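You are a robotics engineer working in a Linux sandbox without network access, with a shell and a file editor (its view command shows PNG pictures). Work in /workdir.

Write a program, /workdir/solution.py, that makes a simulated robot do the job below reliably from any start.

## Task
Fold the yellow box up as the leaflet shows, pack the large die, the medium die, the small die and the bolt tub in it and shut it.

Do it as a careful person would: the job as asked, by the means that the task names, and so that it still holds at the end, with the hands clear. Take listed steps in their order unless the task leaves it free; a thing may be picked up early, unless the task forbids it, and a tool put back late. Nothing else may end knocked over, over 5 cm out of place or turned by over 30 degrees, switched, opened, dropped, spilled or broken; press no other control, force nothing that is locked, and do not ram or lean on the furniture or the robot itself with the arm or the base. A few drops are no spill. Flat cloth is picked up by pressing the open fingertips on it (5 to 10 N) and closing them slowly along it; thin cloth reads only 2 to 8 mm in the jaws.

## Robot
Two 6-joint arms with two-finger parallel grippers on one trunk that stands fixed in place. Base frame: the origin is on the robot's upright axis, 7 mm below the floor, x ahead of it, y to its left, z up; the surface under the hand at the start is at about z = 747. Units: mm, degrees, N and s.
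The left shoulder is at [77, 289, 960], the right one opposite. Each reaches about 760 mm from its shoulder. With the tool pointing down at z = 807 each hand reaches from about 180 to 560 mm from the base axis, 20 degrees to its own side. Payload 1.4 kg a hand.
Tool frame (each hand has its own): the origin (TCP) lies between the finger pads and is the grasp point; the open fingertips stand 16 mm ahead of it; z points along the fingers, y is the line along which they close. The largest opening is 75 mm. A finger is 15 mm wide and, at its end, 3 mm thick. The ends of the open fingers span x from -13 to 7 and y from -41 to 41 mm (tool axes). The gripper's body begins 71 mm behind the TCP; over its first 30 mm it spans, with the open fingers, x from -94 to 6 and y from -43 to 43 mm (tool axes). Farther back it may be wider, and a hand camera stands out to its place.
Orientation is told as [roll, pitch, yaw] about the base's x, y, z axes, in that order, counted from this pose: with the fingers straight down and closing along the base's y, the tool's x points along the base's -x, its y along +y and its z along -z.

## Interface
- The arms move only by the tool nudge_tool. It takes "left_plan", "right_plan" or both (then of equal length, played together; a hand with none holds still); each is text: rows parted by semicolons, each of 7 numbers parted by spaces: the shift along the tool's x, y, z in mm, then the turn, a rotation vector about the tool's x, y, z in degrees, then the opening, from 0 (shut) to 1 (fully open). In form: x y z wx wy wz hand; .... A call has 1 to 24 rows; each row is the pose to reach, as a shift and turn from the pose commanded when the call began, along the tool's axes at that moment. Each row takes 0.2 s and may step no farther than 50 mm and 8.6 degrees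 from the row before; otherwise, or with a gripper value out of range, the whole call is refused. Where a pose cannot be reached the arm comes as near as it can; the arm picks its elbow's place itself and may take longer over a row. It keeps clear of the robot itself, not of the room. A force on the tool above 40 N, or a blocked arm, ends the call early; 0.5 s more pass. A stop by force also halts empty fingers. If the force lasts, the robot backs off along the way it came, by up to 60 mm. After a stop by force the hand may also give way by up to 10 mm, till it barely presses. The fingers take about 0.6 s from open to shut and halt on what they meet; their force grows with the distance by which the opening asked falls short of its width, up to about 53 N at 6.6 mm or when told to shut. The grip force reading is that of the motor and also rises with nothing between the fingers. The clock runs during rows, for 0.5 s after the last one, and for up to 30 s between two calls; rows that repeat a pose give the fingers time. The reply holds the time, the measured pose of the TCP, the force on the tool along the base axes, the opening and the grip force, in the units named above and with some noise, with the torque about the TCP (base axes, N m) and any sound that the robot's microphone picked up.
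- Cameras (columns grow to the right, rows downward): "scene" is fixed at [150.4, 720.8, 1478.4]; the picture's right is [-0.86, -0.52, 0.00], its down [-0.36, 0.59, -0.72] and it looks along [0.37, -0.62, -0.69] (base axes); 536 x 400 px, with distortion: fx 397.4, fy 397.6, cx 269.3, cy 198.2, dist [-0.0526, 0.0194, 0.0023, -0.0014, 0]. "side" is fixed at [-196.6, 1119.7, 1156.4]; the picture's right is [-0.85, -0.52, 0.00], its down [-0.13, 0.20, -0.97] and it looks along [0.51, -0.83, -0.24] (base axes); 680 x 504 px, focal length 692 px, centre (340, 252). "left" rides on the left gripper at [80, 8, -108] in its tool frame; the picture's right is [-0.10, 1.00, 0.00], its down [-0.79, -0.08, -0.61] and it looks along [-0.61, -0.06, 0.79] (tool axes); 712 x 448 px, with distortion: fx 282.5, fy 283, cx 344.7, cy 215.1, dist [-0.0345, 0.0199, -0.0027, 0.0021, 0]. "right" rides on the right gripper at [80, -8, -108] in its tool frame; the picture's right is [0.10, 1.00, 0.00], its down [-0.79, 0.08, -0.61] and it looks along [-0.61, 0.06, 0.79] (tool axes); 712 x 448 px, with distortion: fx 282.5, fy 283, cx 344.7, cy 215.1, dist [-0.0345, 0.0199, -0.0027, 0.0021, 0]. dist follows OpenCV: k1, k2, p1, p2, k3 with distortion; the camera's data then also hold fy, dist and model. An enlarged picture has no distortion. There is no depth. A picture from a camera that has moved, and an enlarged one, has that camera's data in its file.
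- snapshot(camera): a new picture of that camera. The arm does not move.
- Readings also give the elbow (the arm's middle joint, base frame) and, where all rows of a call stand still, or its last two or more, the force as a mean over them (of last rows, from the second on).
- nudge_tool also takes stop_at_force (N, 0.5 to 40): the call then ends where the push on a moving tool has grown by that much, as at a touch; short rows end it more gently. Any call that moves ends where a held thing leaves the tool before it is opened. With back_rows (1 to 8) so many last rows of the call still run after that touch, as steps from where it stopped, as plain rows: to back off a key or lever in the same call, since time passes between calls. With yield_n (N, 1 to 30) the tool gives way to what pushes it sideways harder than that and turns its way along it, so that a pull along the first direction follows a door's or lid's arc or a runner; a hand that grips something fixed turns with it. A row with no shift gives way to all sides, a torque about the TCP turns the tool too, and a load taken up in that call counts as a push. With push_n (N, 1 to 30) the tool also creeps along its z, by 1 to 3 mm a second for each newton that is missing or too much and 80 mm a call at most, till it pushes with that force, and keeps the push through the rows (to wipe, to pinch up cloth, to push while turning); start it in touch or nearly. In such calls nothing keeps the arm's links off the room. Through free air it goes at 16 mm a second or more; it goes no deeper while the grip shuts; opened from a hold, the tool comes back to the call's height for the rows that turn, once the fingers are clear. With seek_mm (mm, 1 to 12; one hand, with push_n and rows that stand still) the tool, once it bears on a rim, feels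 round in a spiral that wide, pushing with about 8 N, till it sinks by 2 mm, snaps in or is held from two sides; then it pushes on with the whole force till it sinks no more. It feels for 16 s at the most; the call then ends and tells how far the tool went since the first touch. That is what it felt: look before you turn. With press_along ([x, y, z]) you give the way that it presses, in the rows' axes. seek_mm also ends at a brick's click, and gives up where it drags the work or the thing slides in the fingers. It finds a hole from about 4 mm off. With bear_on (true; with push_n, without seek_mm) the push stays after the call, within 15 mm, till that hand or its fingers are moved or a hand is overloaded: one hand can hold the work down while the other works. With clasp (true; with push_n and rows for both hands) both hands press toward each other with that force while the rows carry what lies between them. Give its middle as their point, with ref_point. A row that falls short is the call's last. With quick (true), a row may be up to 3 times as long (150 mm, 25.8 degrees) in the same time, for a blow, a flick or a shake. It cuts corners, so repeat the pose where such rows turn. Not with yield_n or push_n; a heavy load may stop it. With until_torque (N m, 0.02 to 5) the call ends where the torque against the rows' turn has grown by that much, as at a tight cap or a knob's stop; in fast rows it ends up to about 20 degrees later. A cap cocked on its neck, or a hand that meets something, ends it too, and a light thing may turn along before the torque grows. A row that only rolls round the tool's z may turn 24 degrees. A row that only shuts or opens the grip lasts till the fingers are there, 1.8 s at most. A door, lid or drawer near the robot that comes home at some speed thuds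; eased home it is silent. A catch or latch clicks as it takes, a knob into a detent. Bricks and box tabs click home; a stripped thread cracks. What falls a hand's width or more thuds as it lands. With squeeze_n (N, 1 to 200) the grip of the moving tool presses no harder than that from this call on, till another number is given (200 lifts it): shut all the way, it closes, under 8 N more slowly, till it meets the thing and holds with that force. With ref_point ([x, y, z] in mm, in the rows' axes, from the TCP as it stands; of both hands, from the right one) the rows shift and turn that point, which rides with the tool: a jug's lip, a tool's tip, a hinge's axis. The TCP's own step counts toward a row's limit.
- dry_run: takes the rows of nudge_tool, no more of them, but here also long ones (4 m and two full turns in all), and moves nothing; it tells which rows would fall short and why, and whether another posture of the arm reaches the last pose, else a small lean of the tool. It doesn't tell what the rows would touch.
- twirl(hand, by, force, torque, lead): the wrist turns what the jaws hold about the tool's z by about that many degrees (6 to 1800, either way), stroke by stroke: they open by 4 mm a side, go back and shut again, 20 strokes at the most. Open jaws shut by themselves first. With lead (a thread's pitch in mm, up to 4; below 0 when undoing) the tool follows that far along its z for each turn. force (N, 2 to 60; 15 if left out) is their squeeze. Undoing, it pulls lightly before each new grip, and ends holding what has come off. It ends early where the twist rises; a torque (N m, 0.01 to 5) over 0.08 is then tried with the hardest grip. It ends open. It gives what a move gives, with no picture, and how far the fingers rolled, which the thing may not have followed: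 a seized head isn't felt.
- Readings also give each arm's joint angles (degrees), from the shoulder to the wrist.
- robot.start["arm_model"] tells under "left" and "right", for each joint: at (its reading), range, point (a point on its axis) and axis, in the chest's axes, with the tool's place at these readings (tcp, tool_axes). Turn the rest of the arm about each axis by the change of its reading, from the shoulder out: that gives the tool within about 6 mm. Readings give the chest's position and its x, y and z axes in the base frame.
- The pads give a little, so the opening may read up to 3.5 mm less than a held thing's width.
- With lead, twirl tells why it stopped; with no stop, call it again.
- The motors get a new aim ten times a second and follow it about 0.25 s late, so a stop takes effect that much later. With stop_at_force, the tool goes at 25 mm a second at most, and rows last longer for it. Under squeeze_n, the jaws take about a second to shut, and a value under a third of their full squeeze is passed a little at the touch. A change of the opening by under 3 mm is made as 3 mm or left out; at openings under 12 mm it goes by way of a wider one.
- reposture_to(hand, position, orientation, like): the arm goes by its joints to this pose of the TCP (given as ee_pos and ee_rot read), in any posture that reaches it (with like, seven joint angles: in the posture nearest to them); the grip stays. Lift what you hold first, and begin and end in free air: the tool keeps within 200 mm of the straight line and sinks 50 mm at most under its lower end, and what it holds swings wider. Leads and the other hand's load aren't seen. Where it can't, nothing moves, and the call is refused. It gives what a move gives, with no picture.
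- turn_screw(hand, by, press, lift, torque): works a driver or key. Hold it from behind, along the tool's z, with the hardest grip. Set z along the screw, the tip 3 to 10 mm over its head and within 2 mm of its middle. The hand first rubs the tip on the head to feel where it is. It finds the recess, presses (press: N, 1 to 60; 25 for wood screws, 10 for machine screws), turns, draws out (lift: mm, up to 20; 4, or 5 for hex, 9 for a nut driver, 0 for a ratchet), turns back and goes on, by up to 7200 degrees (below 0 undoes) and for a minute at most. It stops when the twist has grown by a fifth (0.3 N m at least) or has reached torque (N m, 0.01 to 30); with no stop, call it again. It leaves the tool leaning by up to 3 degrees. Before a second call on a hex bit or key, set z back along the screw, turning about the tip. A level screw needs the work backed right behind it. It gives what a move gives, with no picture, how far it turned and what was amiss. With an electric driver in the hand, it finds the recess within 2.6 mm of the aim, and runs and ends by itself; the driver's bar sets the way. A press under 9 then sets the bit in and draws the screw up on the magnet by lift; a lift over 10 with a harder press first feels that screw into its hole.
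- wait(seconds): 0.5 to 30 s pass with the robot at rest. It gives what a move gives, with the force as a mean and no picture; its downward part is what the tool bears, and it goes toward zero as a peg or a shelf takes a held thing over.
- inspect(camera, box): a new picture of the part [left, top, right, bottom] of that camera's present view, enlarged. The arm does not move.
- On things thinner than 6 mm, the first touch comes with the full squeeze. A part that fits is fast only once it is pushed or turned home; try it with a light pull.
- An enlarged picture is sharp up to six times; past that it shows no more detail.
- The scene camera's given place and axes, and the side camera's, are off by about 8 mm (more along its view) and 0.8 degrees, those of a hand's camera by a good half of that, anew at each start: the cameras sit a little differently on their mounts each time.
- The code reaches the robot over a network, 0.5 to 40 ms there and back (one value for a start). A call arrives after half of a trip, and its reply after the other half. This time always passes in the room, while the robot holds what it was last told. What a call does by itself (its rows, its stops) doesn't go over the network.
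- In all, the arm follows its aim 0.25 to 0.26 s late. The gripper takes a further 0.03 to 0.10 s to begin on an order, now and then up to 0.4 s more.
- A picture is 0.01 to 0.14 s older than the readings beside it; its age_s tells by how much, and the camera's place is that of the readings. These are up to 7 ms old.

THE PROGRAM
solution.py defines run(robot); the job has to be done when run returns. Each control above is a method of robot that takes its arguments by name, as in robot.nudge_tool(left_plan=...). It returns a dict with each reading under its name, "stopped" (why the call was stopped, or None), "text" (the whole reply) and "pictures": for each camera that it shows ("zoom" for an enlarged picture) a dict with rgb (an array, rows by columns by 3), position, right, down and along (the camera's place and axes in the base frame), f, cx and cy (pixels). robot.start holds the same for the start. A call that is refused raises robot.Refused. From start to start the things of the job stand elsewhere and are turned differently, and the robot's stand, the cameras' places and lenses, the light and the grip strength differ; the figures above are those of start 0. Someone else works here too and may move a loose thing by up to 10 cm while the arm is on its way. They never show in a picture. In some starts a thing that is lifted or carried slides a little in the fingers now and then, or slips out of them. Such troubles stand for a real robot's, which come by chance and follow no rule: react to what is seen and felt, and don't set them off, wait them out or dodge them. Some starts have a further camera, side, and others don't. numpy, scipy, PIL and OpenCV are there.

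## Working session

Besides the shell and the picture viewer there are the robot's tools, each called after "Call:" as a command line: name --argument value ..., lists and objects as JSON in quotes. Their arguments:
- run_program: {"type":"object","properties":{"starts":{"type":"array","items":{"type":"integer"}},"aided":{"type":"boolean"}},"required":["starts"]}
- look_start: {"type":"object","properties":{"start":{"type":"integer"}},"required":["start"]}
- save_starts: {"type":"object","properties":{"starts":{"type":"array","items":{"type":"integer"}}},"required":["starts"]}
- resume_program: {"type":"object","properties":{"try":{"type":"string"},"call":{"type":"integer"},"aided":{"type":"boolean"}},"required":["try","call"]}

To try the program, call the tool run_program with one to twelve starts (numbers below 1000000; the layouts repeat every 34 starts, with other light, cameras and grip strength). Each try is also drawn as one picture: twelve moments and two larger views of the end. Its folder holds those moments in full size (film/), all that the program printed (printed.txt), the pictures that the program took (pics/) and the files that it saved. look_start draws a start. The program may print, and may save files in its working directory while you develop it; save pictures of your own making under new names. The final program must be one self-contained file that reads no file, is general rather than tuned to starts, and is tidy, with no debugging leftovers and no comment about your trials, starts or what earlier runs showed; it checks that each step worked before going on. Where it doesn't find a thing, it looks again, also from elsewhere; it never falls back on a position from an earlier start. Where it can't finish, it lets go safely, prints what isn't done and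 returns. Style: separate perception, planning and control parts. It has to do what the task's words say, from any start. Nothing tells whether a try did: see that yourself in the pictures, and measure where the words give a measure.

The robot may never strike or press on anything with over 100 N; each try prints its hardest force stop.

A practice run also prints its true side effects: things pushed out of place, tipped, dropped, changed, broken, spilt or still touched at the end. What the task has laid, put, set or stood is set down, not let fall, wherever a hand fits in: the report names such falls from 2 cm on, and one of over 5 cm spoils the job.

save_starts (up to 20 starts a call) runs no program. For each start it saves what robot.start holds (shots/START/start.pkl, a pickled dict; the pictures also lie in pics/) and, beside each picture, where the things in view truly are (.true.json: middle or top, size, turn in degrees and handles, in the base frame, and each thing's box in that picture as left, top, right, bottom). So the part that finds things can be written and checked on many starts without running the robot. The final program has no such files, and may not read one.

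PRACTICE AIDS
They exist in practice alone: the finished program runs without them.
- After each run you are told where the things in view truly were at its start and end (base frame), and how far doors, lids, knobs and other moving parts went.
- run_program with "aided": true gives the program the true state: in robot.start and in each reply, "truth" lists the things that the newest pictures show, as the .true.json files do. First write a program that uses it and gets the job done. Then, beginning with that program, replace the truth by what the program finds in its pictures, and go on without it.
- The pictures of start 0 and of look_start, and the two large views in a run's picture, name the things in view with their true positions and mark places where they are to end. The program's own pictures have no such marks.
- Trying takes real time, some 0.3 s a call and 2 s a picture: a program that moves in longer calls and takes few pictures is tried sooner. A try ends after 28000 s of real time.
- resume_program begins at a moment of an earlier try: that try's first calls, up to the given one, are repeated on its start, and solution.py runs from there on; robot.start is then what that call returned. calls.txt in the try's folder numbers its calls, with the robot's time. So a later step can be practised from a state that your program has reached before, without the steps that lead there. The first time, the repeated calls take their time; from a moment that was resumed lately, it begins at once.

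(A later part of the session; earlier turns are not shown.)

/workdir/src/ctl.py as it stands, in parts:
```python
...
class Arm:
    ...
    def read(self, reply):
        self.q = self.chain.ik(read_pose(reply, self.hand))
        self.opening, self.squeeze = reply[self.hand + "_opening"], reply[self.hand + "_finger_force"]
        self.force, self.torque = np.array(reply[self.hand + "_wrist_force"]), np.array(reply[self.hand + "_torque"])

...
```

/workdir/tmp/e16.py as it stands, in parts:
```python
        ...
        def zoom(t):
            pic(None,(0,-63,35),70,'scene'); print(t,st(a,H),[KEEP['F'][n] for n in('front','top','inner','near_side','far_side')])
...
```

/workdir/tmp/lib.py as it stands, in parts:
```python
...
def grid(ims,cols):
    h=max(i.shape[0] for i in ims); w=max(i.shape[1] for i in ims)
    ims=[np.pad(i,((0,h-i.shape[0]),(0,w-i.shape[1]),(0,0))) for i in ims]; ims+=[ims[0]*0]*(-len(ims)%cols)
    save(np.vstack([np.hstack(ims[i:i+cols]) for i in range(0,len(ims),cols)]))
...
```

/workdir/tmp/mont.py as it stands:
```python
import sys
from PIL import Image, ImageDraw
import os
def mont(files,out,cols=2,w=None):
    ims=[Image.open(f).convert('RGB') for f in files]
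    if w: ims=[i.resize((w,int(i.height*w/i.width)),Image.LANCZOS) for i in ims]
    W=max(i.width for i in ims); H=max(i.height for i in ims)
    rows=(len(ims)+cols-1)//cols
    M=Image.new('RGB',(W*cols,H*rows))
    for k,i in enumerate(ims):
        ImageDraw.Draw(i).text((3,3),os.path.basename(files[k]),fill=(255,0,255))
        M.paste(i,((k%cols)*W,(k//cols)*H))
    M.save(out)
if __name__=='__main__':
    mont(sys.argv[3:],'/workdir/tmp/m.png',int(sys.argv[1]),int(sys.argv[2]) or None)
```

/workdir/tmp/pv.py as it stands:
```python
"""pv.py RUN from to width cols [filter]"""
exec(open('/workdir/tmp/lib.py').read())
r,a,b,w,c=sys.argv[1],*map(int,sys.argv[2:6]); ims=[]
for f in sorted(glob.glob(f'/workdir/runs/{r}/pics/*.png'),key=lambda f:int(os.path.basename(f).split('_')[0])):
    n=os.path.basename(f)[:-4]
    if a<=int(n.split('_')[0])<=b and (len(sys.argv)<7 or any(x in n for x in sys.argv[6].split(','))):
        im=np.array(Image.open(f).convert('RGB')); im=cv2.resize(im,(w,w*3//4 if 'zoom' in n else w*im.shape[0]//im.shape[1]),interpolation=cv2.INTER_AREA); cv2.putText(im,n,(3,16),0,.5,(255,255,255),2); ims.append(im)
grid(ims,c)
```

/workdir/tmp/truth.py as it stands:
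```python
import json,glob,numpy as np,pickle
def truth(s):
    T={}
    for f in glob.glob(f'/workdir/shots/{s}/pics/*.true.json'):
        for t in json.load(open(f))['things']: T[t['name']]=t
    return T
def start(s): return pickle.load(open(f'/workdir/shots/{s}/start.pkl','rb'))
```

```bash
cd /workdir; cat > tmp/ends.py <<'EOF'
"""ends.py N: last scene zoom of each try -> tmp/m.png"""
exec(open('/workdir/tmp/lib.py').read())
ims=[]
for r in sorted(glob.glob(f'/workdir/runs/{sys.argv[1]}_*')):
    fs=sorted(glob.glob(r+'/pics/*zoom.png'),key=lambda f:int(os.path.basename(f).split('_')[0]))
    im=cv2.resize(np.array(Image.open(fs[-2 if glob.glob(r+'/pics/*side.png') else -1]).convert('RGB')),(320,240),interpolation=cv2.INTER_AREA); cv2.putText(im,r[-3:],(3,16),0,.5,(255,255,255),2); ims.append(im)
grid(ims,4)
EOF
python tmp/ends.py 164
```

```text
(no output)
```

View /workdir/tmp/m.png

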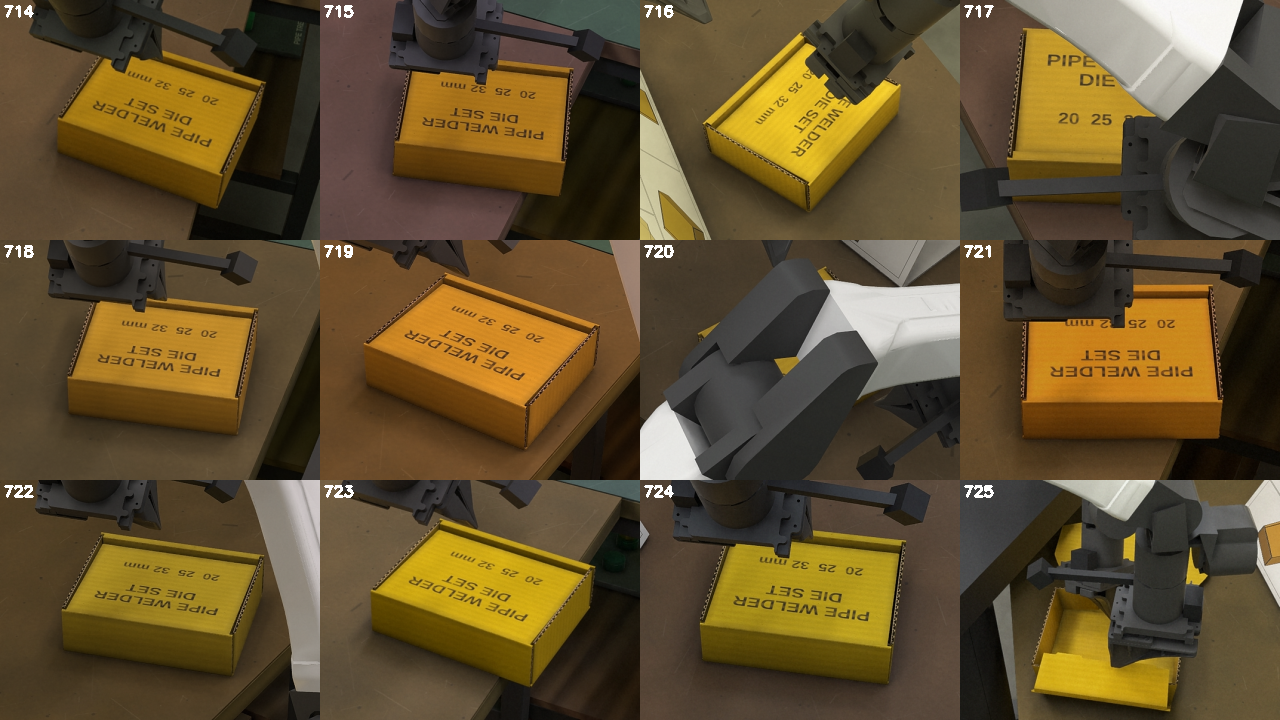

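```bash
cd /workdir; awk '{printf "%s%s ", $1, substr($4,1,1)}' runs/164_start725/calls.txt | tr ' ' '\n' | awk '{k=substr($0,length($0)); n=substr($0,1,length($0)-1); if(k=="n"||k=="r"){c++} else { if(c>=8) printf "%s(+%d) ", n, c; c=0}}'; echo; ls runs/164_start725/pics | grep -c png; ls runs/164_start725
```

```text
77(+14) 88(+8) 109(+8) 120(+8) 149(+10) 162(+10) 173(+8) 194(+8) 205(+8) 226(+8) 251(+9) 280(+9) 310(+9) 364(+9) 391(+9) 418(+9) 439(+9) 502(+8) 578(+23) 617(+16) 630(+10) 686(+54) 699(+10) 716(+15) 767(+9) 797(+20) 904(+12) 983(+26) 1050(+55) 1074(+12) 1211(+60) 
342
calls.txt
film
film.png
pics
printed.txt
solution.py
```

```bash
cd /workdir; ls runs/164_start725/pics | grep png | sed 's/.png//' | sort -n | awk -F_ '$1>=540{printf "%s%s ", $1, substr($2,1,1)}'
```

```text
544z 545z 555r 556z 557z 561z 562z 565r 567r 573z 574z 582r 583z 584z 590z 591z 598r 599z 600z 608z 609z 633r 634z 635z 641l 645r 646z 647z 655z 656z 674r 675z 676z 687z 688z 745r 746z 747z 758z 759z 776r 777z 778z 783l 787r 788z 789z 792s 793s 796l 801r 802z 803z 806z 807z 810r 816l 817z 818z 828l 829z 830z 836z 837z 858r 859z 860z 866l 871r 872z 873z 876s 877s 879l 882r 883z 884z 887s 888s 891l 896r 897z 898z 901z 902z 905r 907r 909r 911r 913r 915r 919z 920z 923r 926r 928r 930r 933r 934z 935z 943r 944z 945z 953z 954z 968r 969z 970z 975z 976z 979r 981r 986l 987z 988z 995l 996z 997z 1003z 1004z 1012r 1013z 1014z 1019z 1020z 1048r 1049z 1050z 1058z 1059z 1116r 1117z 1118z 1126z 1127z 1141r 1142z 1143z 1147l 1152r 1153z 1154z 1157s 1158s 1161l 1166r 1167z 1168z 1171z 1172z 1175r 1178r 1180r 1182r 1184r 1186r 1189z 1190z 1192r 1194r 1200l 1201z 1202z 1209l 1210z 1211z 1217z 1218z 1280r 1281z 1282z 
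```

```bash
cd /workdir; python tmp/pv.py 164_start725 600 1290 300 5 635_,647_,676_,688_,747_,778_,789_,803_,818_,830_,860_,873_,898_,935_,970_,1014_,1050_,1118_,1143_,1282_
```

```text
(no output)
```

View /workdir/tmp/m.png

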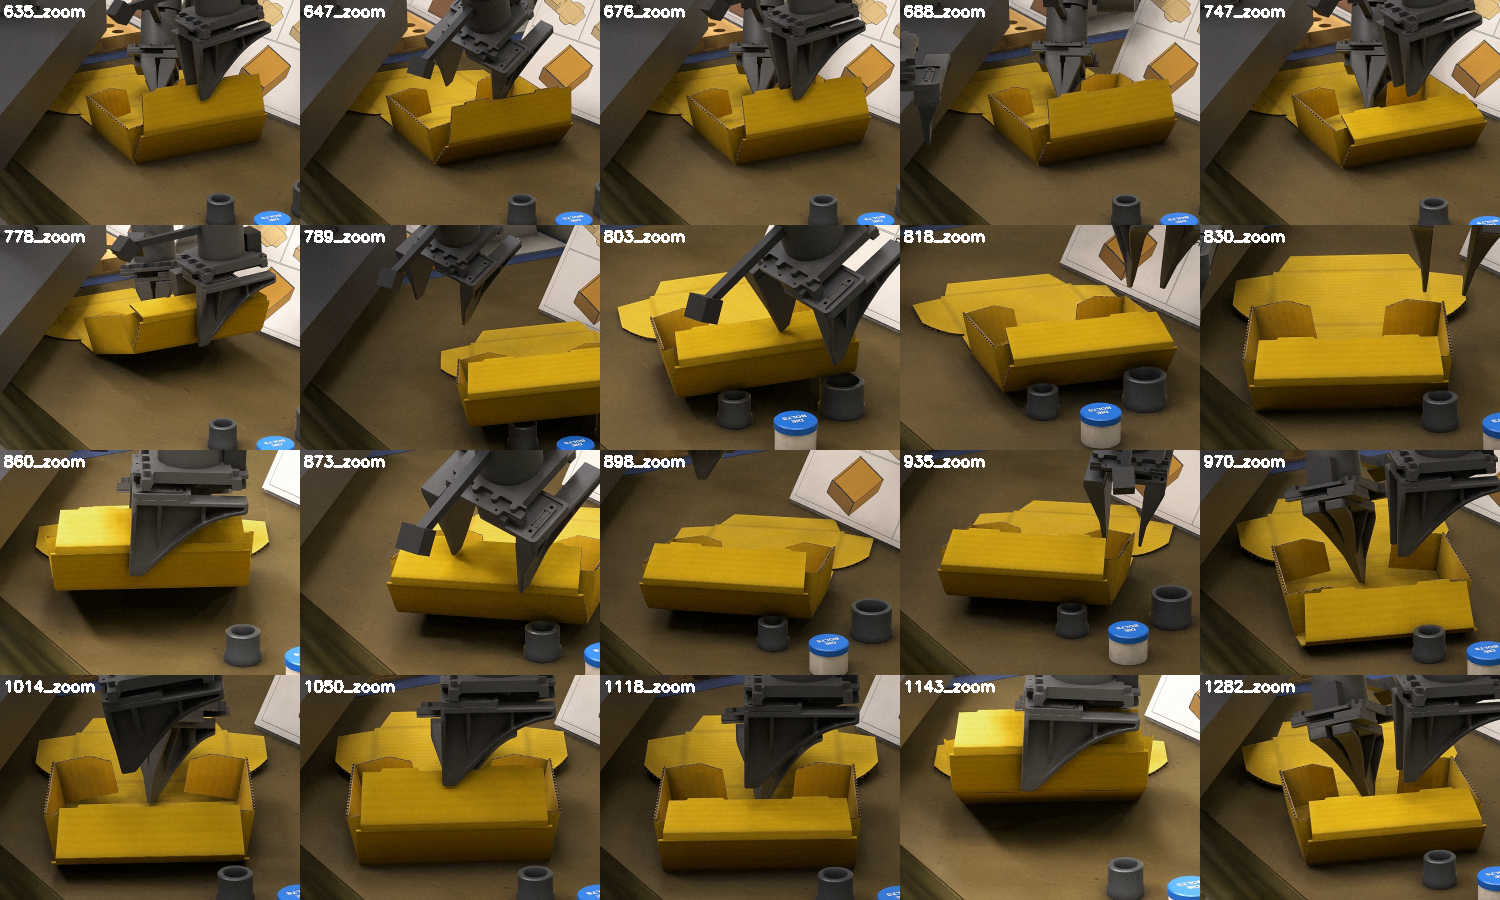

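```bash
cd /workdir; python tmp/mk.py CHEAT=0 NOTES=1 DROP=0
```

```text
2873 lines
```

Call:
run_program --starts '[725,1033,1034,1036,1037,1038,1044,1047,1048,1050,1051,1053]' --aided true

```text
start 725: the program ran to its end; ended at 2428 s after 1190 calls; force stops 1, the hardest at 40 N; side effects: none; picture: runs/165_start725/film.png
truly, at the start (base frame, mm): yellow box middle [326.0, 104.0, 744.0], turned 50.0 degrees; large die middle [511.0, -81.0, 759.0], turned 87.0 degrees; yellow box inside top [325.0, 105.0, 746.0], turned 50.0 degrees; medium die middle [616.0, -60.0, 758.0], turned -134.0 degrees; small die middle [412.0, -118.0, 757.0], turned 33.0 degrees; bolt tub middle [475.0, -171.0, 758.0], turned -154.0 degrees; yellow box back wall middle [252.0, 165.0, 744.0], turned to -0.0 degrees (shut 90.0, open 0.0); yellow box left side middle [256.0, 19.0, 744.0], turned to 0.0 degrees (shut 90.0, open 0.0); yellow box front wall middle [400.0, 43.0, 744.0], turned to -0.0 degrees (shut 90.0, open 0.0); yellow box right side middle [396.0, 189.0, 744.0], turned to 0.0 degrees (shut 90.0, open 0.0); yellow box wall top middle [421.0, 26.0, 744.0], turned to -0.0 degrees (shut 90.0, open 0.0); yellow box left back ear middle [182.0, 80.0, 744.0], turned to 0.0 degrees (shut 90.0, open 0.0); yellow box left front ear middle [331.0, -43.0, 744.0], turned to -0.0 degrees (shut 90.0, open 0.0); yellow box right back ear middle [323.0, 250.0, 744.0], turned to 0.0 degrees (shut 90.0, open 0.0); yellow box inner wall middle [442.0, 9.0, 744.0], turned to 0.0 degrees (shut 90.0, open 0.0); yellow box right front ear middle [472.0, 127.0, 744.0], turned to -0.0 degrees (shut 90.0, open 0.0)
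truly, at the end (base frame, mm): yellow box middle [329.0, 20.0, 744.0], turned 20.0 degrees; large die middle [284.0, 32.0, 762.0], turned -94.0 degrees; yellow box inside top [328.0, 22.0, 746.0], turned 20.0 degrees; medium die middle [351.0, 55.0, 761.0], turned -64.0 degrees; small die middle [369.0, 15.0, 760.0], turned 114.0 degrees; bolt tub middle [301.0, -14.0, 761.0], turned -45.0 degrees; caddy middle [5.0, 512.0, 756.0], turned -52.0 degrees; die box leaflet middle [546.0, 251.0, 875.0], turned -43.0 degrees; yellow box back wall middle [303.0, 88.0, 768.0], turned to 87.6 degrees (shut 90.0, open 0.0); yellow box right back ear middle [361.0, 105.0, 768.0], turned to 89.7 degrees (shut 90.0, open 0.0); yellow box left back ear middle [249.0, 63.0, 768.0], turned to 90.0 degrees (shut 90.0, open 0.0); yellow box left front ear middle [299.0, -64.0, 768.0], turned to 89.6 degrees (shut 90.0, open 0.0); caddy leaflet middle [179.0, 764.0, 875.0], turned -52.0 degrees; yellow box wall top middle [353.0, -44.0, 792.0], turned to 91.5 degrees (shut 90.0, open 0.0); yellow box front wall middle [354.0, -47.0, 768.0], turned to 89.4 degrees (shut 90.0, open 0.0); yellow box lid middle [326.0, 27.0, 789.0], turned to 95.2 degrees (shut 90.0, open 0.0)
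truly, parts that move: yellow box back wall turns from 90 (shut) to 0 (open) degrees: -0 at the start, -1.7 to 90.7 on the way, 87.6 at the end; yellow box left side turns from 90 (shut) to 0 (open) degrees: 0 at the start, 0 to 147 on the way, 90.2 at the end; yellow box front wall turns from 90 (shut) to 0 (open) degrees: -0 at the start, -5.8 to 94.6 on the way, 89.4 at the end; yellow box right side turns from 90 (shut) to 0 (open) degrees: 0 at the start, 0 to 146.9 on the way, 89.7 at the end; yellow box wall top turns from 90 (shut) to 0 (open) degrees: -0 at the start, -0.1 to 96.8 on the way, 91.5 at the end; yellow box left back ear turns from 90 (shut) to 0 (open) degrees: 0 at the start, -23.4 to 165.5 on the way, 90 at the end; yellow box left front ear turns from 90 (shut) to 0 (open) degrees: -0 at the start, -23.3 to 158.9 on the way, 89.6 at the end; yellow box right back ear turns from 90 (shut) to 0 (open) degrees: 0 at the start, -23.6 to 163.9 on the way, 89.7 at the end
Trying again: stopped in row 3 (left hand): the force on the tool passed its limit at 40 N (the readings are from after the 
The box is folded, packed and shut.

start 1033: the program ran to its end; ended at 1822 s after 937 calls; force stops 0; side effects: none; picture: runs/165_start1033/film.png
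truly, at the start (base frame, mm): yellow box middle [417.0, 155.0, 733.0], turned 13.0 degrees; large die middle [668.0, -132.0, 748.0], turned 3.0 degrees; yellow box inside top [417.0, 157.0, 734.0], turned 13.0 degrees; medium die middle [345.0, -42.0, 746.0], turned -28.0 degrees; small die middle [493.0, -58.0, 745.0], turned 35.0 degrees; bolt tub middle [525.0, -204.0, 747.0], turned 76.0 degrees; yellow box left side middle [310.0, 130.0, 733.0], turned to 0.0 degrees (shut 90.0, open 0.0); yellow box front wall middle [439.0, 62.0, 733.0], turned to -0.0 degrees (shut 90.0, open 0.0); yellow box left front ear middle [331.0, 36.0, 733.0], turned to -0.0 degrees (shut 90.0, open 0.0); yellow box back wall middle [396.0, 249.0, 733.0], turned to -0.0 degrees (shut 90.0, open 0.0); yellow box left back ear middle [288.0, 223.0, 733.0], turned to 0.0 degrees (shut 90.0, open 0.0); yellow box wall top middle [445.0, 35.0, 733.0], turned to -0.0 degrees (shut 90.0, open 0.0); yellow box inner wall middle [451.0, 9.0, 733.0], turned to 0.0 degrees (shut 90.0, open 0.0); yellow box right side middle [525.0, 180.0, 733.0], turned to 0.0 degrees (shut 90.0, open 0.0); yellow box right front ear middle [547.0, 85.0, 733.0], turned to -0.0 degrees (shut 90.0, open 0.0); yellow box right back ear middle [504.0, 273.0, 733.0], turned to 0.0 degrees (shut 90.0, open 0.0)
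truly, at the end (base frame, mm): yellow box middle [487.0, -59.0, 733.0], turned -10.0 degrees; large die middle [522.0, -40.0, 751.0], turned 33.0 degrees; yellow box inside top [487.0, -58.0, 734.0], turned -10.0 degrees; medium die middle [452.0, -25.0, 749.0], turned 163.0 degrees; small die middle [444.0, -77.0, 748.0], turned -74.0 degrees; bolt tub middle [514.0, -89.0, 750.0], turned 156.0 degrees; yellow box left front ear middle [418.0, -116.0, 757.0], turned to 89.6 degrees (shut 90.0, open 0.0); caddy middle [483.0, 678.0, 744.0], turned -91.0 degrees; yellow box wall top middle [474.0, -127.0, 781.0], turned to 87.9 degrees (shut 90.0, open 0.0); yellow box front wall middle [474.0, -130.0, 757.0], turned to 89.4 degrees (shut 90.0, open 0.0); yellow box inner wall middle [475.0, -123.0, 758.0], turned to 91.5 degrees (shut 90.0, open 0.0); yellow box lid flap middle [476.0, -119.0, 755.0], turned to 84.5 degrees (shut 90.0, open 0.0); yellow box left side middle [401.0, -44.0, 757.0], turned to 89.7 degrees (shut 90.0, open 0.0); yellow box left back ear middle [440.0, 19.0, 757.0], turned to 89.4 degrees (shut 90.0, open 0.0); yellow box left lid wing middle [409.0, -40.0, 760.0], turned to 98.2 degrees (shut 90.0, open 0.0); yellow box right front ear middle [531.0, -137.0, 757.0], turned to 89.6 degrees (shut 90.0, open 0.0)
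truly, parts that move: yellow box left side turns from 90 (shut) to 0 (open) degrees: 0 at the start, 0 to 143.8 on the way, 89.7 at the end; yellow box front wall turns from 90 (shut) to 0 (open) degrees: -0 at the start, -5.8 to 90.6 on the way, 89.4 at the end; yellow box left front ear turns from 90 (shut) to 0 (open) degrees: -0 at the start, -17.4 to 159.7 on the way, 89.6 at the end; yellow box back wall turns from 90 (shut) to 0 (open) degrees: -0 at the start, -1.3 to 90.6 on the way, 87.9 at the end; yellow box left back ear turns from 90 (shut) to 0 (open) degrees: 0 at the start, -17.4 to 165 on the way, 89.4 at the end; yellow box wall top turns from 90 (shut) to 0 (open) degrees: -0 at the start, -0.3 to 97.8 on the way, 87.9 at the end; yellow box inner wall turns from 90 (shut) to 0 (open) degrees: 0 at the start, 0 to 108.9 on the way, 91.5 at the end; yellow box right side turns from 90 (shut) to 0 (open) degrees: 0 at the start, 0 to 148.1 on the way, 89.7 at the end
The box is folded, packed and shut.

start 1034: the program ran to its end; ended at 2364 s after 1168 calls; force stops 1, the hardest at 40 N; side effects: none; picture: runs/165_start1034/film.png
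truly, at the start (base frame, mm): yellow box middle [509.0, 215.0, 741.0], turned 10.0 degrees; large die middle [585.0, -47.0, 756.0], turned -90.0 degrees; yellow box inside top [509.0, 217.0, 742.0], turned 10.0 degrees; medium die middle [713.0, -37.0, 754.0], turned 5.0 degrees; small die middle [416.0, -11.0, 753.0], turned 124.0 degrees; bolt tub middle [679.0, -103.0, 755.0], turned -176.0 degrees; yellow box left side middle [400.0, 196.0, 741.0], turned to 0.0 degrees (shut 90.0, open 0.0); yellow box left back ear middle [384.0, 290.0, 741.0], turned to 0.0 degrees (shut 90.0, open 0.0); yellow box left front ear middle [417.0, 100.0, 741.0], turned to -0.0 degrees (shut 90.0, open 0.0); yellow box left lid wing middle [379.0, 385.0, 741.0], turned to 0.0 degrees (shut 90.0, open 0.0); yellow box back wall middle [493.0, 310.0, 741.0], turned to -0.0 degrees (shut 90.0, open 0.0); yellow box front wall middle [526.0, 121.0, 741.0], turned to -0.0 degrees (shut 90.0, open 0.0); yellow box wall top middle [530.0, 94.0, 741.0], turned to -0.0 degrees (shut 90.0, open 0.0); yellow box lid middle [478.0, 399.0, 741.0], turned to -0.0 degrees (shut 90.0, open 0.0); yellow box inner wall middle [535.0, 67.0, 741.0], turned to 0.0 degrees (shut 90.0, open 0.0); yellow box right side middle [618.0, 234.0, 741.0], turned to 0.0 degrees (shut 90.0, open 0.0)
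truly, at the end (base frame, mm): yellow box middle [426.0, -17.0, 741.0], turned 21.0 degrees; large die middle [445.0, 16.0, 759.0], turned -62.0 degrees; yellow box inside top [426.0, -16.0, 742.0], turned 21.0 degrees; medium die middle [389.0, -15.0, 757.0], turned 95.0 degrees; small die middle [401.0, -53.0, 756.0], turned 114.0 degrees; bolt tub middle [444.0, -42.0, 758.0], turned -127.0 degrees; yellow box right back ear middle [458.0, 68.0, 765.0], turned to 89.4 degrees (shut 90.0, open 0.0); yellow box left front ear middle [397.0, -102.0, 765.0], turned to 89.6 degrees (shut 90.0, open 0.0); yellow box back wall middle [401.0, 51.0, 765.0], turned to 87.5 degrees (shut 90.0, open 0.0); caddy middle [502.0, 704.0, 752.0], turned -84.0 degrees; yellow box left side middle [345.0, -48.0, 765.0], turned to 89.7 degrees (shut 90.0, open 0.0); yellow box left back ear middle [346.0, 26.0, 765.0], turned to 89.4 degrees (shut 90.0, open 0.0); yellow box wall top middle [450.0, -82.0, 789.0], turned to 91.0 degrees (shut 90.0, open 0.0); yellow box left lid wing middle [349.0, -41.0, 768.0], turned to 95.6 degrees (shut 90.0, open 0.0); yellow box front wall middle [452.0, -85.0, 765.0], turned to 89.4 degrees (shut 90.0, open 0.0); yellow box inner wall middle [449.0, -78.0, 765.0], turned to 88.2 degrees (shut 90.0, open 0.0)
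truly, parts that move: yellow box left side turns from 90 (shut) to 0 (open) degrees: 0 at the start, 0 to 143.6 on the way, 89.7 at the end; yellow box left back ear turns from 90 (shut) to 0 (open) degrees: 0 at the start, -19.4 to 163.6 on the way, 89.4 at the end; yellow box left front ear turns from 90 (shut) to 0 (open) degrees: -0 at the start, -19.4 to 159 on the way, 89.6 at the end; yellow box left lid wing turns from 90 (shut) to 0 (open) degrees: 0 at the start, 0 to 164.6 on the way, 95.6 at the end; yellow box back wall turns from 90 (shut) to 0 (open) degrees: -0 at the start, -0.9 to 90.6 on the way, 87.5 at the end; yellow box front wall turns from 90 (shut) to 0 (open) degrees: -0 at the start, -10 to 90.9 on the way, 89.4 at the end; yellow box wall top turns from 90 (shut) to 0 (open) degrees: -0 at the start, -0.3 to 98.3 on the way, 91 at the end; yellow box lid turns from 90 (shut) to 0 (open) degrees: -0 at the start, -0.9 to 94.7 on the way, 94.7 at the end
Trying again: stopped in row 4 (left hand): the force on the tool passed its limit at 40 N (the readings are from after the 
Trying again: something is in the right hand's way
The box is folded, packed and shut.

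start 1036: the program ran to its end; ended at 1565 s after 802 calls; force stops 0; side effects: none; picture: runs/165_start1036/film.png
truly, at the start (base frame, mm): yellow box middle [480.0, 136.0, 743.0], turned 22.0 degrees; large die middle [538.0, -173.0, 758.0], turned 32.0 degrees; yellow box inside top [479.0, 137.0, 745.0], turned 22.0 degrees; medium die middle [655.0, -109.0, 757.0], turned -105.0 degrees; small die middle [435.0, -94.0, 756.0], turned 44.0 degrees; bolt tub middle [553.0, -85.0, 757.0], turned -140.0 degrees; yellow box left side middle [377.0, 95.0, 743.0], turned to -0.0 degrees (shut 90.0, open 0.0); yellow box left back ear middle [342.0, 183.0, 743.0], turned to 0.0 degrees (shut 90.0, open 0.0); yellow box left front ear middle [413.0, 4.0, 743.0], turned to -0.0 degrees (shut 90.0, open 0.0); yellow box left lid wing middle [317.0, 275.0, 743.0], turned to 0.0 degrees (shut 90.0, open 0.0); yellow box back wall middle [445.0, 225.0, 743.0], turned to -0.0 degrees (shut 90.0, open 0.0); yellow box front wall middle [515.0, 47.0, 743.0], turned to -0.0 degrees (shut 90.0, open 0.0); yellow box lid middle [411.0, 309.0, 743.0], turned to -0.0 degrees (shut 90.0, open 0.0); yellow box wall top middle [526.0, 21.0, 743.0], turned to -0.0 degrees (shut 90.0, open 0.0); yellow box inner wall middle [536.0, -4.0, 743.0], turned to -0.0 degrees (shut 90.0, open 0.0); yellow box right side middle [583.0, 177.0, 743.0], turned to 0.0 degrees (shut 90.0, open 0.0)
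truly, at the end (base frame, mm): yellow box middle [419.0, 43.0, 743.0], turned 0.0 degrees; large die middle [380.0, 71.0, 761.0], turned -128.0 degrees; yellow box inside top [419.0, 45.0, 745.0], turned 0.0 degrees; medium die middle [461.0, 77.0, 760.0], turned -83.0 degrees; small die middle [455.0, 16.0, 759.0], turned 123.0 degrees; bolt tub middle [382.0, 16.0, 760.0], turned -51.0 degrees; yellow box left back ear middle [360.0, 111.0, 767.0], turned to 89.4 degrees (shut 90.0, open 0.0); yellow box back wall middle [419.0, 116.0, 767.0], turned to 87.6 degrees (shut 90.0, open 0.0); yellow box left front ear middle [362.0, -25.0, 767.0], turned to 89.6 degrees (shut 90.0, open 0.0); yellow box wall top middle [419.0, -26.0, 791.0], turned to 91.2 degrees (shut 90.0, open 0.0); caddy middle [504.0, 707.0, 755.0], turned -85.0 degrees; yellow box front wall middle [419.0, -29.0, 767.0], turned to 89.4 degrees (shut 90.0, open 0.0); yellow box left lid wing middle [340.0, 48.0, 770.0], turned to 97.3 degrees (shut 90.0, open 0.0); yellow box right back ear middle [479.0, 111.0, 767.0], turned to 89.8 degrees (shut 90.0, open 0.0); yellow box inner wall middle [419.0, -22.0, 767.0], turned to 88.0 degrees (shut 90.0, open 0.0)
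truly, parts that move: yellow box left side turns from 90 (shut) to 0 (open) degrees: -0 at the start, -0 to 147.6 on the way, 90.2 at the end; yellow box left back ear turns from 90 (shut) to 0 (open) degrees: 0 at the start, -28.4 to 165.2 on the way, 89.4 at the end; yellow box left front ear turns from 90 (shut) to 0 (open) degrees: -0 at the start, -28.4 to 159.4 on the way, 89.6 at the end; yellow box left lid wing turns from 90 (shut) to 0 (open) degrees: 0 at the start, 0 to 166 on the way, 97.3 at the end; yellow box back wall turns from 90 (shut) to 0 (open) degrees: -0 at the start, -0.9 to 90.6 on the way, 87.6 at the end; yellow box front wall turns from 90 (shut) to 0 (open) degrees: -0 at the start, -6.6 to 90.5 on the way, 89.4 at the end; yellow box lid turns from 90 (shut) to 0 (open) degrees: -0 at the start, -0.3 to 95.2 on the way, 95.2 at the end; yellow box wall top turns from 90 (shut) to 0 (open) degrees: -0 at the start, -0.3 to 97.6 on the way, 91.2 at the end
The box is folded, packed and shut.

start 1037: the program ran to its end; ended at 1780 s after 900 calls; force stops 1, the hardest at 40 N; side effects: none; picture: runs/165_start1037/film.png
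truly, at the start (base frame, mm): yellow box middle [513.0, 164.0, 743.0], turned 16.0 degrees; large die middle [590.0, -175.0, 758.0], turned 0.0 degrees; yellow box inside top [513.0, 165.0, 744.0], turned 16.0 degrees; medium die middle [452.0, -169.0, 756.0], turned -93.0 degrees; small die middle [339.0, -41.0, 755.0], turned 27.0 degrees; bolt tub middle [511.0, -126.0, 757.0], turned 94.0 degrees; yellow box left side middle [407.0, 133.0, 743.0], turned to 0.0 degrees (shut 90.0, open 0.0); yellow box left back ear middle [380.0, 224.0, 743.0], turned to 0.0 degrees (shut 90.0, open 0.0); yellow box left front ear middle [434.0, 39.0, 743.0], turned to -0.0 degrees (shut 90.0, open 0.0); yellow box left lid wing middle [364.0, 317.0, 743.0], turned to 0.0 degrees (shut 90.0, open 0.0); yellow box back wall middle [486.0, 256.0, 743.0], turned to -0.0 degrees (shut 90.0, open 0.0); yellow box front wall middle [540.0, 72.0, 743.0], turned to -0.0 degrees (shut 90.0, open 0.0); yellow box wall top middle [547.0, 45.0, 743.0], turned to -0.0 degrees (shut 90.0, open 0.0); yellow box inner wall middle [555.0, 19.0, 743.0], turned to 0.0 degrees (shut 90.0, open 0.0); yellow box lid middle [461.0, 342.0, 743.0], turned to -0.0 degrees (shut 90.0, open 0.0); yellow box right side middle [619.0, 194.0, 743.0], turned to 0.0 degrees (shut 90.0, open 0.0)
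truly, at the end (base frame, mm): yellow box middle [357.0, 73.0, 743.0], turned -1.0 degrees; large die middle [389.0, 93.0, 761.0], turned 50.0 degrees; yellow box inside top [357.0, 74.0, 744.0], turned -1.0 degrees; medium die middle [319.0, 99.0, 759.0], turned -153.0 degrees; small die middle [318.0, 48.0, 758.0], turned -172.0 degrees; caddy middle [494.0, 683.0, 754.0], turned -90.0 degrees; yellow box back wall middle [358.0, 145.0, 767.0], turned to 87.5 degrees (shut 90.0, open 0.0); yellow box right back ear middle [417.0, 141.0, 767.0], turned to 89.4 degrees (shut 90.0, open 0.0); yellow box left back ear middle [298.0, 142.0, 767.0], turned to 89.4 degrees (shut 90.0, open 0.0); yellow box lid middle [357.0, 80.0, 789.0], turned to 94.4 degrees (shut 90.0, open 0.0); yellow box right lid wing middle [437.0, 77.0, 771.0], turned to 97.6 degrees (shut 90.0, open 0.0); yellow box left lid wing middle [277.0, 78.0, 771.0], turned to 97.1 degrees (shut 90.0, open 0.0); yellow box right side middle [444.0, 72.0, 767.0], turned to 89.6 degrees (shut 90.0, open 0.0); yellow box left side middle [270.0, 74.0, 767.0], turned to 89.6 degrees (shut 90.0, open 0.0); yellow box wall top middle [356.0, 4.0, 791.0], turned to 90.1 degrees (shut 90.0, open 0.0); yellow box front wall middle [356.0, 1.0, 767.0], turned to 89.4 degrees (shut 90.0, open 0.0)
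truly, parts that move: yellow box left side turns from 90 (shut) to 0 (open) degrees: 0 at the start, 0 to 144.4 on the way, 89.6 at the end; yellow box left back ear turns from 90 (shut) to 0 (open) degrees: 0 at the start, -19 to 163.8 on the way, 89.4 at the end; yellow box left front ear turns from 90 (shut) to 0 (open) degrees: -0 at the start, -19 to 159.4 on the way, 89.6 at the end; yellow box left lid wing turns from 90 (shut) to 0 (open) degrees: 0 at the start, 0 to 163.9 on the way, 97.1 at the end; yellow box back wall turns from 90 (shut) to 0 (open) degrees: -0 at the start, -1.1 to 90.7 on the way, 87.5 at the end; yellow box front wall turns from 90 (shut) to 0 (open) degrees: -0 at the start, -2.8 to 90.7 on the way, 89.4 at the end; yellow box wall top turns from 90 (shut) to 0 (open) degrees: -0 at the start, -0.3 to 97.7 on the way, 90.1 at the end; yellow box inner wall turns from 90 (shut) to 0 (open) degrees: 0 at the start, 0 to 102.4 on the way, 89.1 at the end
Trying again: stopped in row 1 (left hand): the force on the tool passed its limit at 40 N (the readings are from after the 
The box is folded, packed and shut.

start 1038: the program ran to its end; ended at 1748 s after 862 calls; force stops 0; side effects: none; picture: runs/165_start1038/film.png
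truly, at the start (base frame, mm): yellow box middle [355.0, 149.0, 736.0], turned 47.0 degrees; large die middle [649.0, 32.0, 751.0], turned -70.0 degrees; yellow box inside top [353.0, 150.0, 738.0], turned 47.0 degrees; medium die middle [337.0, -116.0, 750.0], turned -81.0 degrees; small die middle [467.0, -157.0, 749.0], turned 137.0 degrees; bolt tub middle [489.0, -19.0, 750.0], turned 4.0 degrees; yellow box left side middle [279.0, 67.0, 736.0], turned to 0.0 degrees (shut 90.0, open 0.0); yellow box back wall middle [284.0, 214.0, 736.0], turned to -0.0 degrees (shut 90.0, open 0.0); yellow box left front ear middle [351.0, 1.0, 736.0], turned to -0.0 degrees (shut 90.0, open 0.0); yellow box left back ear middle [210.0, 132.0, 736.0], turned to 0.0 degrees (shut 90.0, open 0.0); yellow box front wall middle [425.0, 83.0, 736.0], turned to -0.0 degrees (shut 90.0, open 0.0); yellow box wall top middle [445.0, 65.0, 736.0], turned to -0.0 degrees (shut 90.0, open 0.0); yellow box right side middle [430.0, 230.0, 736.0], turned to 0.0 degrees (shut 90.0, open 0.0); yellow box inner wall middle [465.0, 47.0, 736.0], turned to 0.0 degrees (shut 90.0, open 0.0); yellow box right back ear middle [360.0, 294.0, 736.0], turned to 0.0 degrees (shut 90.0, open 0.0); yellow box lid middle [218.0, 275.0, 736.0], turned to -0.0 degrees (shut 90.0, open 0.0)
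truly, at the end (base frame, mm): yellow box middle [344.0, -33.0, 736.0], turned 9.0 degrees; large die middle [371.0, 3.0, 754.0], turned -40.0 degrees; yellow box inside top [344.0, -31.0, 738.0], turned 9.0 degrees; medium die middle [303.0, -11.0, 753.0], turned -80.0 degrees; small die middle [381.0, -54.0, 752.0], turned -123.0 degrees; bolt tub middle [311.0, -61.0, 753.0], turned 174.0 degrees; die box leaflet middle [511.0, 359.0, 868.0], turned -51.0 degrees; yellow box left front ear middle [299.0, -110.0, 761.0], turned to 89.6 degrees (shut 90.0, open 0.0); caddy middle [-14.0, 561.0, 748.0], turned -51.0 degrees; yellow box wall top middle [355.0, -101.0, 785.0], turned to 90.4 degrees (shut 90.0, open 0.0); yellow box front wall middle [356.0, -104.0, 761.0], turned to 89.4 degrees (shut 90.0, open 0.0); yellow box inner wall middle [355.0, -97.0, 761.0], turned to 88.7 degrees (shut 90.0, open 0.0); yellow box lid flap middle [354.0, -92.0, 758.0], turned to 84.5 degrees (shut 90.0, open 0.0); yellow box left side middle [259.0, -47.0, 761.0], turned to 89.7 degrees (shut 90.0, open 0.0); yellow box left lid wing middle [264.0, -41.0, 763.0], turned to 96.4 degrees (shut 90.0, open 0.0); yellow box right front ear middle [412.0, -91.0, 761.0], turned to 89.6 degrees (shut 90.0, open 0.0)
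truly, parts that move: yellow box left side turns from 90 (shut) to 0 (open) degrees: 0 at the start, 0 to 146.3 on the way, 89.7 at the end; yellow box back wall turns from 90 (shut) to 0 (open) degrees: -0 at the start, -3.4 to 90.7 on the way, 87.6 at the end; yellow box left front ear turns from 90 (shut) to 0 (open) degrees: -0 at the start, -20.9 to 159.2 on the way, 89.6 at the end; yellow box left back ear turns from 90 (shut) to 0 (open) degrees: 0 at the start, -21 to 165.8 on the way, 90.2 at the end; yellow box front wall turns from 90 (shut) to 0 (open) degrees: -0 at the start, -7.5 to 92.7 on the way, 89.4 at the end; yellow box wall top turns from 90 (shut) to 0 (open) degrees: -0 at the start, -0.2 to 98.3 on the way, 90.4 at the end; yellow box right side turns from 90 (shut) to 0 (open) degrees: 0 at the start, 0 to 146 on the way, 89.6 at the end; yellow box inner wall turns from 90 (shut) to 0 (open) degrees: 0 at the start, 0 to 105.9 on the way, 88.7 at the end
The box is folded, packed and shut.

start 1044: the program ran to its end; ended at 1692 s after 853 calls; force stops 0; side effects: none; picture: runs/165_start1044/film.png
truly, at the start (base frame, mm): yellow box middle [337.0, 169.0, 749.0], turned 23.0 degrees; large die middle [322.0, -176.0, 764.0], turned -174.0 degrees; yellow box inside top [336.0, 171.0, 750.0], turned 23.0 degrees; medium die middle [511.0, -146.0, 762.0], turned -51.0 degrees; small die middle [408.0, -184.0, 761.0], turned -177.0 degrees; bolt tub middle [356.0, -98.0, 763.0], turned 108.0 degrees; yellow box left front ear middle [273.0, 36.0, 749.0], turned to -0.0 degrees (shut 90.0, open 0.0); yellow box front wall middle [374.0, 81.0, 749.0], turned to -0.0 degrees (shut 90.0, open 0.0); yellow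 box left side middle [235.0, 126.0, 749.0], turned to -0.0 degrees (shut 90.0, open 0.0); yellow box inner wall middle [396.0, 31.0, 749.0], turned to -0.0 degrees (shut 90.0, open 0.0); yellow box wall top middle [385.0, 56.0, 749.0], turned to -0.0 degrees (shut 90.0, open 0.0); yellow box back wall middle [299.0, 257.0, 749.0], turned to -0.0 degrees (shut 90.0, open 0.0); yellow box left back ear middle [198.0, 214.0, 749.0], turned to 0.0 degrees (shut 90.0, open 0.0); yellow box right side middle [438.0, 213.0, 749.0], turned to -0.0 degrees (shut 90.0, open 0.0); yellow box right front ear middle [476.0, 123.0, 749.0], turned to -0.0 degrees (shut 90.0, open 0.0); yellow box right back ear middle [401.0, 300.0, 749.0], turned to 0.0 degrees (shut 90.0, open 0.0)
truly, at the end (base frame, mm): yellow box middle [393.0, 49.0, 749.0], turned 21.0 degrees; large die middle [348.0, 58.0, 767.0], turned 106.0 degrees; yellow box inside top [393.0, 50.0, 750.0], turned 21.0 degrees; medium die middle [435.0, 38.0, 765.0], turned 1.0 degrees; small die middle [365.0, 11.0, 764.0], turned -68.0 degrees; bolt tub middle [415.0, 85.0, 766.0], turned 118.0 degrees; caddy middle [344.0, 641.0, 760.0], turned -84.0 degrees; yellow box right back ear middle [424.0, 134.0, 773.0], turned to 90.3 degrees (shut 90.0, open 0.0); yellow box back wall middle [367.0, 116.0, 773.0], turned to 87.9 degrees (shut 90.0, open 0.0); yellow box left back ear middle [313.0, 91.0, 773.0], turned to 90.1 degrees (shut 90.0, open 0.0); yellow box right lid wing middle [466.0, 82.0, 775.0], turned to 98.0 degrees (shut 90.0, open 0.0); die box leaflet middle [655.0, 171.0, 880.0], turned -96.0 degrees; yellow box right side middle [474.0, 80.0, 773.0], turned to 89.7 degrees (shut 90.0, open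 0.0); yellow box lid middle [391.0, 55.0, 793.0], turned to 94.9 degrees (shut 90.0, open 0.0); yellow box left lid wing middle [316.0, 24.0, 775.0], turned to 93.3 degrees (shut 90.0, open 0.0); yellow box left front ear middle [364.0, -36.0, 773.0], turned to 89.6 degrees (shut 90.0, open 0.0)
truly, parts that move: yellow box left front ear turns from 90 (shut) to 0 (open) degrees: -0 at the start, -18.6 to 159.6 on the way, 89.6 at the end; yellow box front wall turns from 90 (shut) to 0 (open) degrees: -0 at the start, -7.8 to 90.6 on the way, 89.4 at the end; yellow box left side turns from 90 (shut) to 0 (open) degrees: -0 at the start, -0 to 145 on the way, 89.3 at the end; yellow box inner wall turns from 90 (shut) to 0 (open) degrees: -0 at the start, -1.3 to 108.5 on the way, 91.7 at the end; yellow box wall top turns from 90 (shut) to 0 (open) degrees: -0 at the start, -0.3 to 97.9 on the way, 87.5 at the end; yellow box back wall turns from 90 (shut) to 0 (open) degrees: -0 at the start, -1.4 to 90.7 on the way, 87.9 at the end; yellow box left back ear turns from 90 (shut) to 0 (open) degrees: 0 at the start, -18.7 to 164.4 on the way, 90.1 at the end; yellow box right side turns from 90 (shut) to 0 (open) degrees: -0 at the start, -0 to 149 on the way, 89.7 at the end
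The box is folded, packed and shut.

start 1047: the program ran to its end; ended at 1888 s after 928 calls; force stops 0; side effects: none; picture: runs/165_start1047/film.png
truly, at the start (base frame, mm): yellow box middle [470.0, 242.0, 739.0], turned 13.0 degrees; large die middle [434.0, -25.0, 754.0], turned 40.0 degrees; yellow box inside top [470.0, 243.0, 741.0], turned 13.0 degrees; medium die middle [684.0, 61.0, 753.0], turned -99.0 degrees; small die middle [568.0, -58.0, 752.0], turned 40.0 degrees; bolt tub middle [651.0, -69.0, 753.0], turned 147.0 degrees; yellow box left back ear middle [342.0, 310.0, 739.0], turned to 0.0 degrees (shut 90.0, open 0.0); yellow box left side middle [362.0, 218.0, 739.0], turned to 0.0 degrees (shut 90.0, open 0.0); yellow box back wall middle [450.0, 335.0, 739.0], turned to -0.0 degrees (shut 90.0, open 0.0); yellow box left lid wing middle [331.0, 405.0, 739.0], turned to 0.0 degrees (shut 90.0, open 0.0); yellow box left front ear middle [384.0, 122.0, 739.0], turned to -0.0 degrees (shut 90.0, open 0.0); yellow box lid middle [430.0, 423.0, 739.0], turned to 0.0 degrees (shut 90.0, open 0.0); yellow box front wall middle [491.0, 148.0, 739.0], turned to -0.0 degrees (shut 90.0, open 0.0); yellow box wall top middle [497.0, 121.0, 739.0], turned to -0.0 degrees (shut 90.0, open 0.0); yellow box right back ear middle [557.0, 359.0, 739.0], turned to 0.0 degrees (shut 90.0, open 0.0); yellow box right side middle [578.0, 266.0, 739.0], turned to 0.0 degrees (shut 90.0, open 0.0)
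truly, at the end (base frame, mm): yellow box middle [385.0, 81.0, 739.0], turned 20.0 degrees; large die middle [340.0, 94.0, 757.0], turned 31.0 degrees; yellow box inside top [384.0, 83.0, 741.0], turned 20.0 degrees; medium die middle [403.0, 122.0, 756.0], turned -59.0 degrees; small die middle [356.0, 46.0, 755.0], turned -127.0 degrees; bolt tub middle [424.0, 70.0, 756.0], turned -146.0 degrees; yellow box back wall middle [359.0, 149.0, 763.0], turned to 87.6 degrees (shut 90.0, open 0.0); yellow box left back ear middle [305.0, 124.0, 763.0], turned to 89.7 degrees (shut 90.0, open 0.0); yellow box right back ear middle [417.0, 166.0, 763.0], turned to 89.7 degrees (shut 90.0, open 0.0); yellow box lid middle [382.0, 88.0, 784.0], turned to 95.2 degrees (shut 90.0, open 0.0); yellow box left lid wing middle [308.0, 58.0, 766.0], turned to 96.1 degrees (shut 90.0, open 0.0); yellow box left side middle [304.0, 51.0, 763.0], turned to 89.7 degrees (shut 90.0, open 0.0); yellow box right lid wing middle [457.0, 113.0, 766.0], turned to 99.5 degrees (shut 90.0, open 0.0); yellow box right side middle [466.0, 111.0, 763.0], turned to 89.7 degrees (shut 90.0, open 0.0); yellow box left front ear middle [355.0, -3.0, 763.0], turned to 89.6 degrees (shut 90.0, open 0.0)
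truly, parts that move: yellow box left back ear turns from 90 (shut) to 0 (open) degrees: 0 at the start, -15.6 to 163.6 on the way, 89.7 at the end; yellow box left side turns from 90 (shut) to 0 (open) degrees: 0 at the start, 0 to 143.5 on the way, 89.7 at the end; yellow box back wall turns from 90 (shut) to 0 (open) degrees: -0 at the start, -0.7 to 90.7 on the way, 87.6 at the end; yellow box left lid wing turns from 90 (shut) to 0 (open) degrees: 0 at the start, 0 to 163.2 on the way, 96.1 at the end; yellow box left front ear turns from 90 (shut) to 0 (open) degrees: -0 at the start, -15.5 to 159.5 on the way, 89.6 at the end; yellow box lid turns from 90 (shut) to 0 (open) degrees: 0 at the start, -0.5 to 95.2 on the way, 95.2 at the end; yellow box front wall turns from 90 (shut) to 0 (open) degrees: -0 at the start, -6.8 to 91.7 on the way, 89.4 at the end; yellow box wall top turns from 90 (shut) to 0 (open) degrees: -0 at the start, -0.2 to 98.4 on the way, 90.8 at the end
Trying again: the hand does not hold the bolt tub, or not that alone
The box is folded, packed and shut.

start 1048: the program ran to its end; ended at 1708 s after 891 calls; force stops 0; side effects: none; picture: runs/165_start1048/film.png
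truly, at the start (base frame, mm): yellow box middle [526.0, 179.0, 741.0], turned 41.0 degrees; large die middle [613.0, -53.0, 756.0], turned -25.0 degrees; yellow box inside top [525.0, 181.0, 743.0], turned 41.0 degrees; medium die middle [535.0, -60.0, 755.0], turned 155.0 degrees; small die middle [538.0, -177.0, 754.0], turned -81.0 degrees; bolt tub middle [649.0, -157.0, 755.0], turned -115.0 degrees; yellow box left back ear middle [380.0, 179.0, 741.0], turned to 0.0 degrees (shut 90.0, open 0.0); yellow box left lid wing middle [326.0, 257.0, 741.0], turned to 0.0 degrees (shut 90.0, open 0.0); yellow box left side middle [442.0, 107.0, 741.0], turned to 0.0 degrees (shut 90.0, open 0.0); yellow box lid middle [404.0, 320.0, 741.0], turned to -0.0 degrees (shut 90.0, open 0.0); yellow box back wall middle [463.0, 252.0, 741.0], turned to -0.0 degrees (shut 90.0, open 0.0); yellow box lid flap middle [348.0, 385.0, 741.0], turned to 0.0 degrees (shut 90.0, open 0.0); yellow box left front ear middle [506.0, 33.0, 741.0], turned to -0.0 degrees (shut 90.0, open 0.0); yellow box right lid wing middle [478.0, 388.0, 741.0], turned to 0.0 degrees (shut 90.0, open 0.0); yellow box right back ear middle [547.0, 324.0, 741.0], turned to 0.0 degrees (shut 90.0, open 0.0); yellow box front wall middle [588.0, 107.0, 741.0], turned to -0.0 degrees (shut 90.0, open 0.0)
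truly, at the end (base frame, mm): yellow box middle [405.0, 38.0, 741.0], turned 20.0 degrees; large die middle [427.0, 75.0, 759.0], turned 15.0 degrees; yellow box inside top [404.0, 39.0, 743.0], turned 20.0 degrees; medium die middle [356.0, 49.0, 758.0], turned 136.0 degrees; small die middle [374.0, 7.0, 757.0], turned -90.0 degrees; bolt tub middle [445.0, 26.0, 758.0], turned -15.0 degrees; yellow box back wall middle [380.0, 106.0, 766.0], turned to 87.6 degrees (shut 90.0, open 0.0); yellow box left back ear middle [326.0, 82.0, 765.0], turned to 89.7 degrees (shut 90.0, open 0.0); yellow box right back ear middle [437.0, 122.0, 765.0], turned to 89.5 degrees (shut 90.0, open 0.0); yellow box lid middle [402.0, 44.0, 786.0], turned to 95.2 degrees (shut 90.0, open 0.0); yellow box left front ear middle [374.0, -46.0, 765.0], turned to 89.6 degrees (shut 90.0, open 0.0); yellow box left lid wing middle [326.0, 15.0, 768.0], turned to 91.5 degrees (shut 90.0, open 0.0); yellow box left side middle [324.0, 9.0, 766.0], turned to 91.1 degrees (shut 90.0, open 0.0); yellow box right lid wing middle [479.0, 70.0, 768.0], turned to 95.0 degrees (shut 90.0, open 0.0); yellow box wall top middle [428.0, -27.0, 789.0], turned to 91.1 degrees (shut 90.0, open 0.0); yellow box right side middle [485.0, 67.0, 766.0], turned to 91.5 degrees (shut 90.0, open 0.0)
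truly, parts that move: yellow box left back ear turns from 90 (shut) to 0 (open) degrees: 0 at the start, -8.2 to 165.2 on the way, 89.7 at the end; yellow box left lid wing turns from 90 (shut) to 0 (open) degrees: 0 at the start, 0 to 159.1 on the way, 91.5 at the end; yellow box left side turns from 90 (shut) to 0 (open) degrees: 0 at the start, 0 to 138.3 on the way, 91.1 at the end; yellow box lid turns from 90 (shut) to 0 (open) degrees: -0 at the start, -0.8 to 95.2 on the way, 95.2 at the end; yellow box back wall turns from 90 (shut) to 0 (open) degrees: -0 at the start, -1.9 to 90.6 on the way, 87.6 at the end; yellow box lid flap turns from 90 (shut) to 0 (open) degrees: 0 at the start, 0 to 109 on the way, 84.4 at the end; yellow box left front ear turns from 90 (shut) to 0 (open) degrees: -0 at the start, -8.2 to 159.6 on the way, 89.6 at the end; yellow box right lid wing turns from 90 (shut) to 0 (open) degrees: 0 at the start, 0 to 162.7 on the way, 95 at the end
The box is folded, packed and shut.

start 1050: the program ran to its end; ended at 1970 s after 946 calls; force stops 0; side effects: none; picture: runs/165_start1050/film.png
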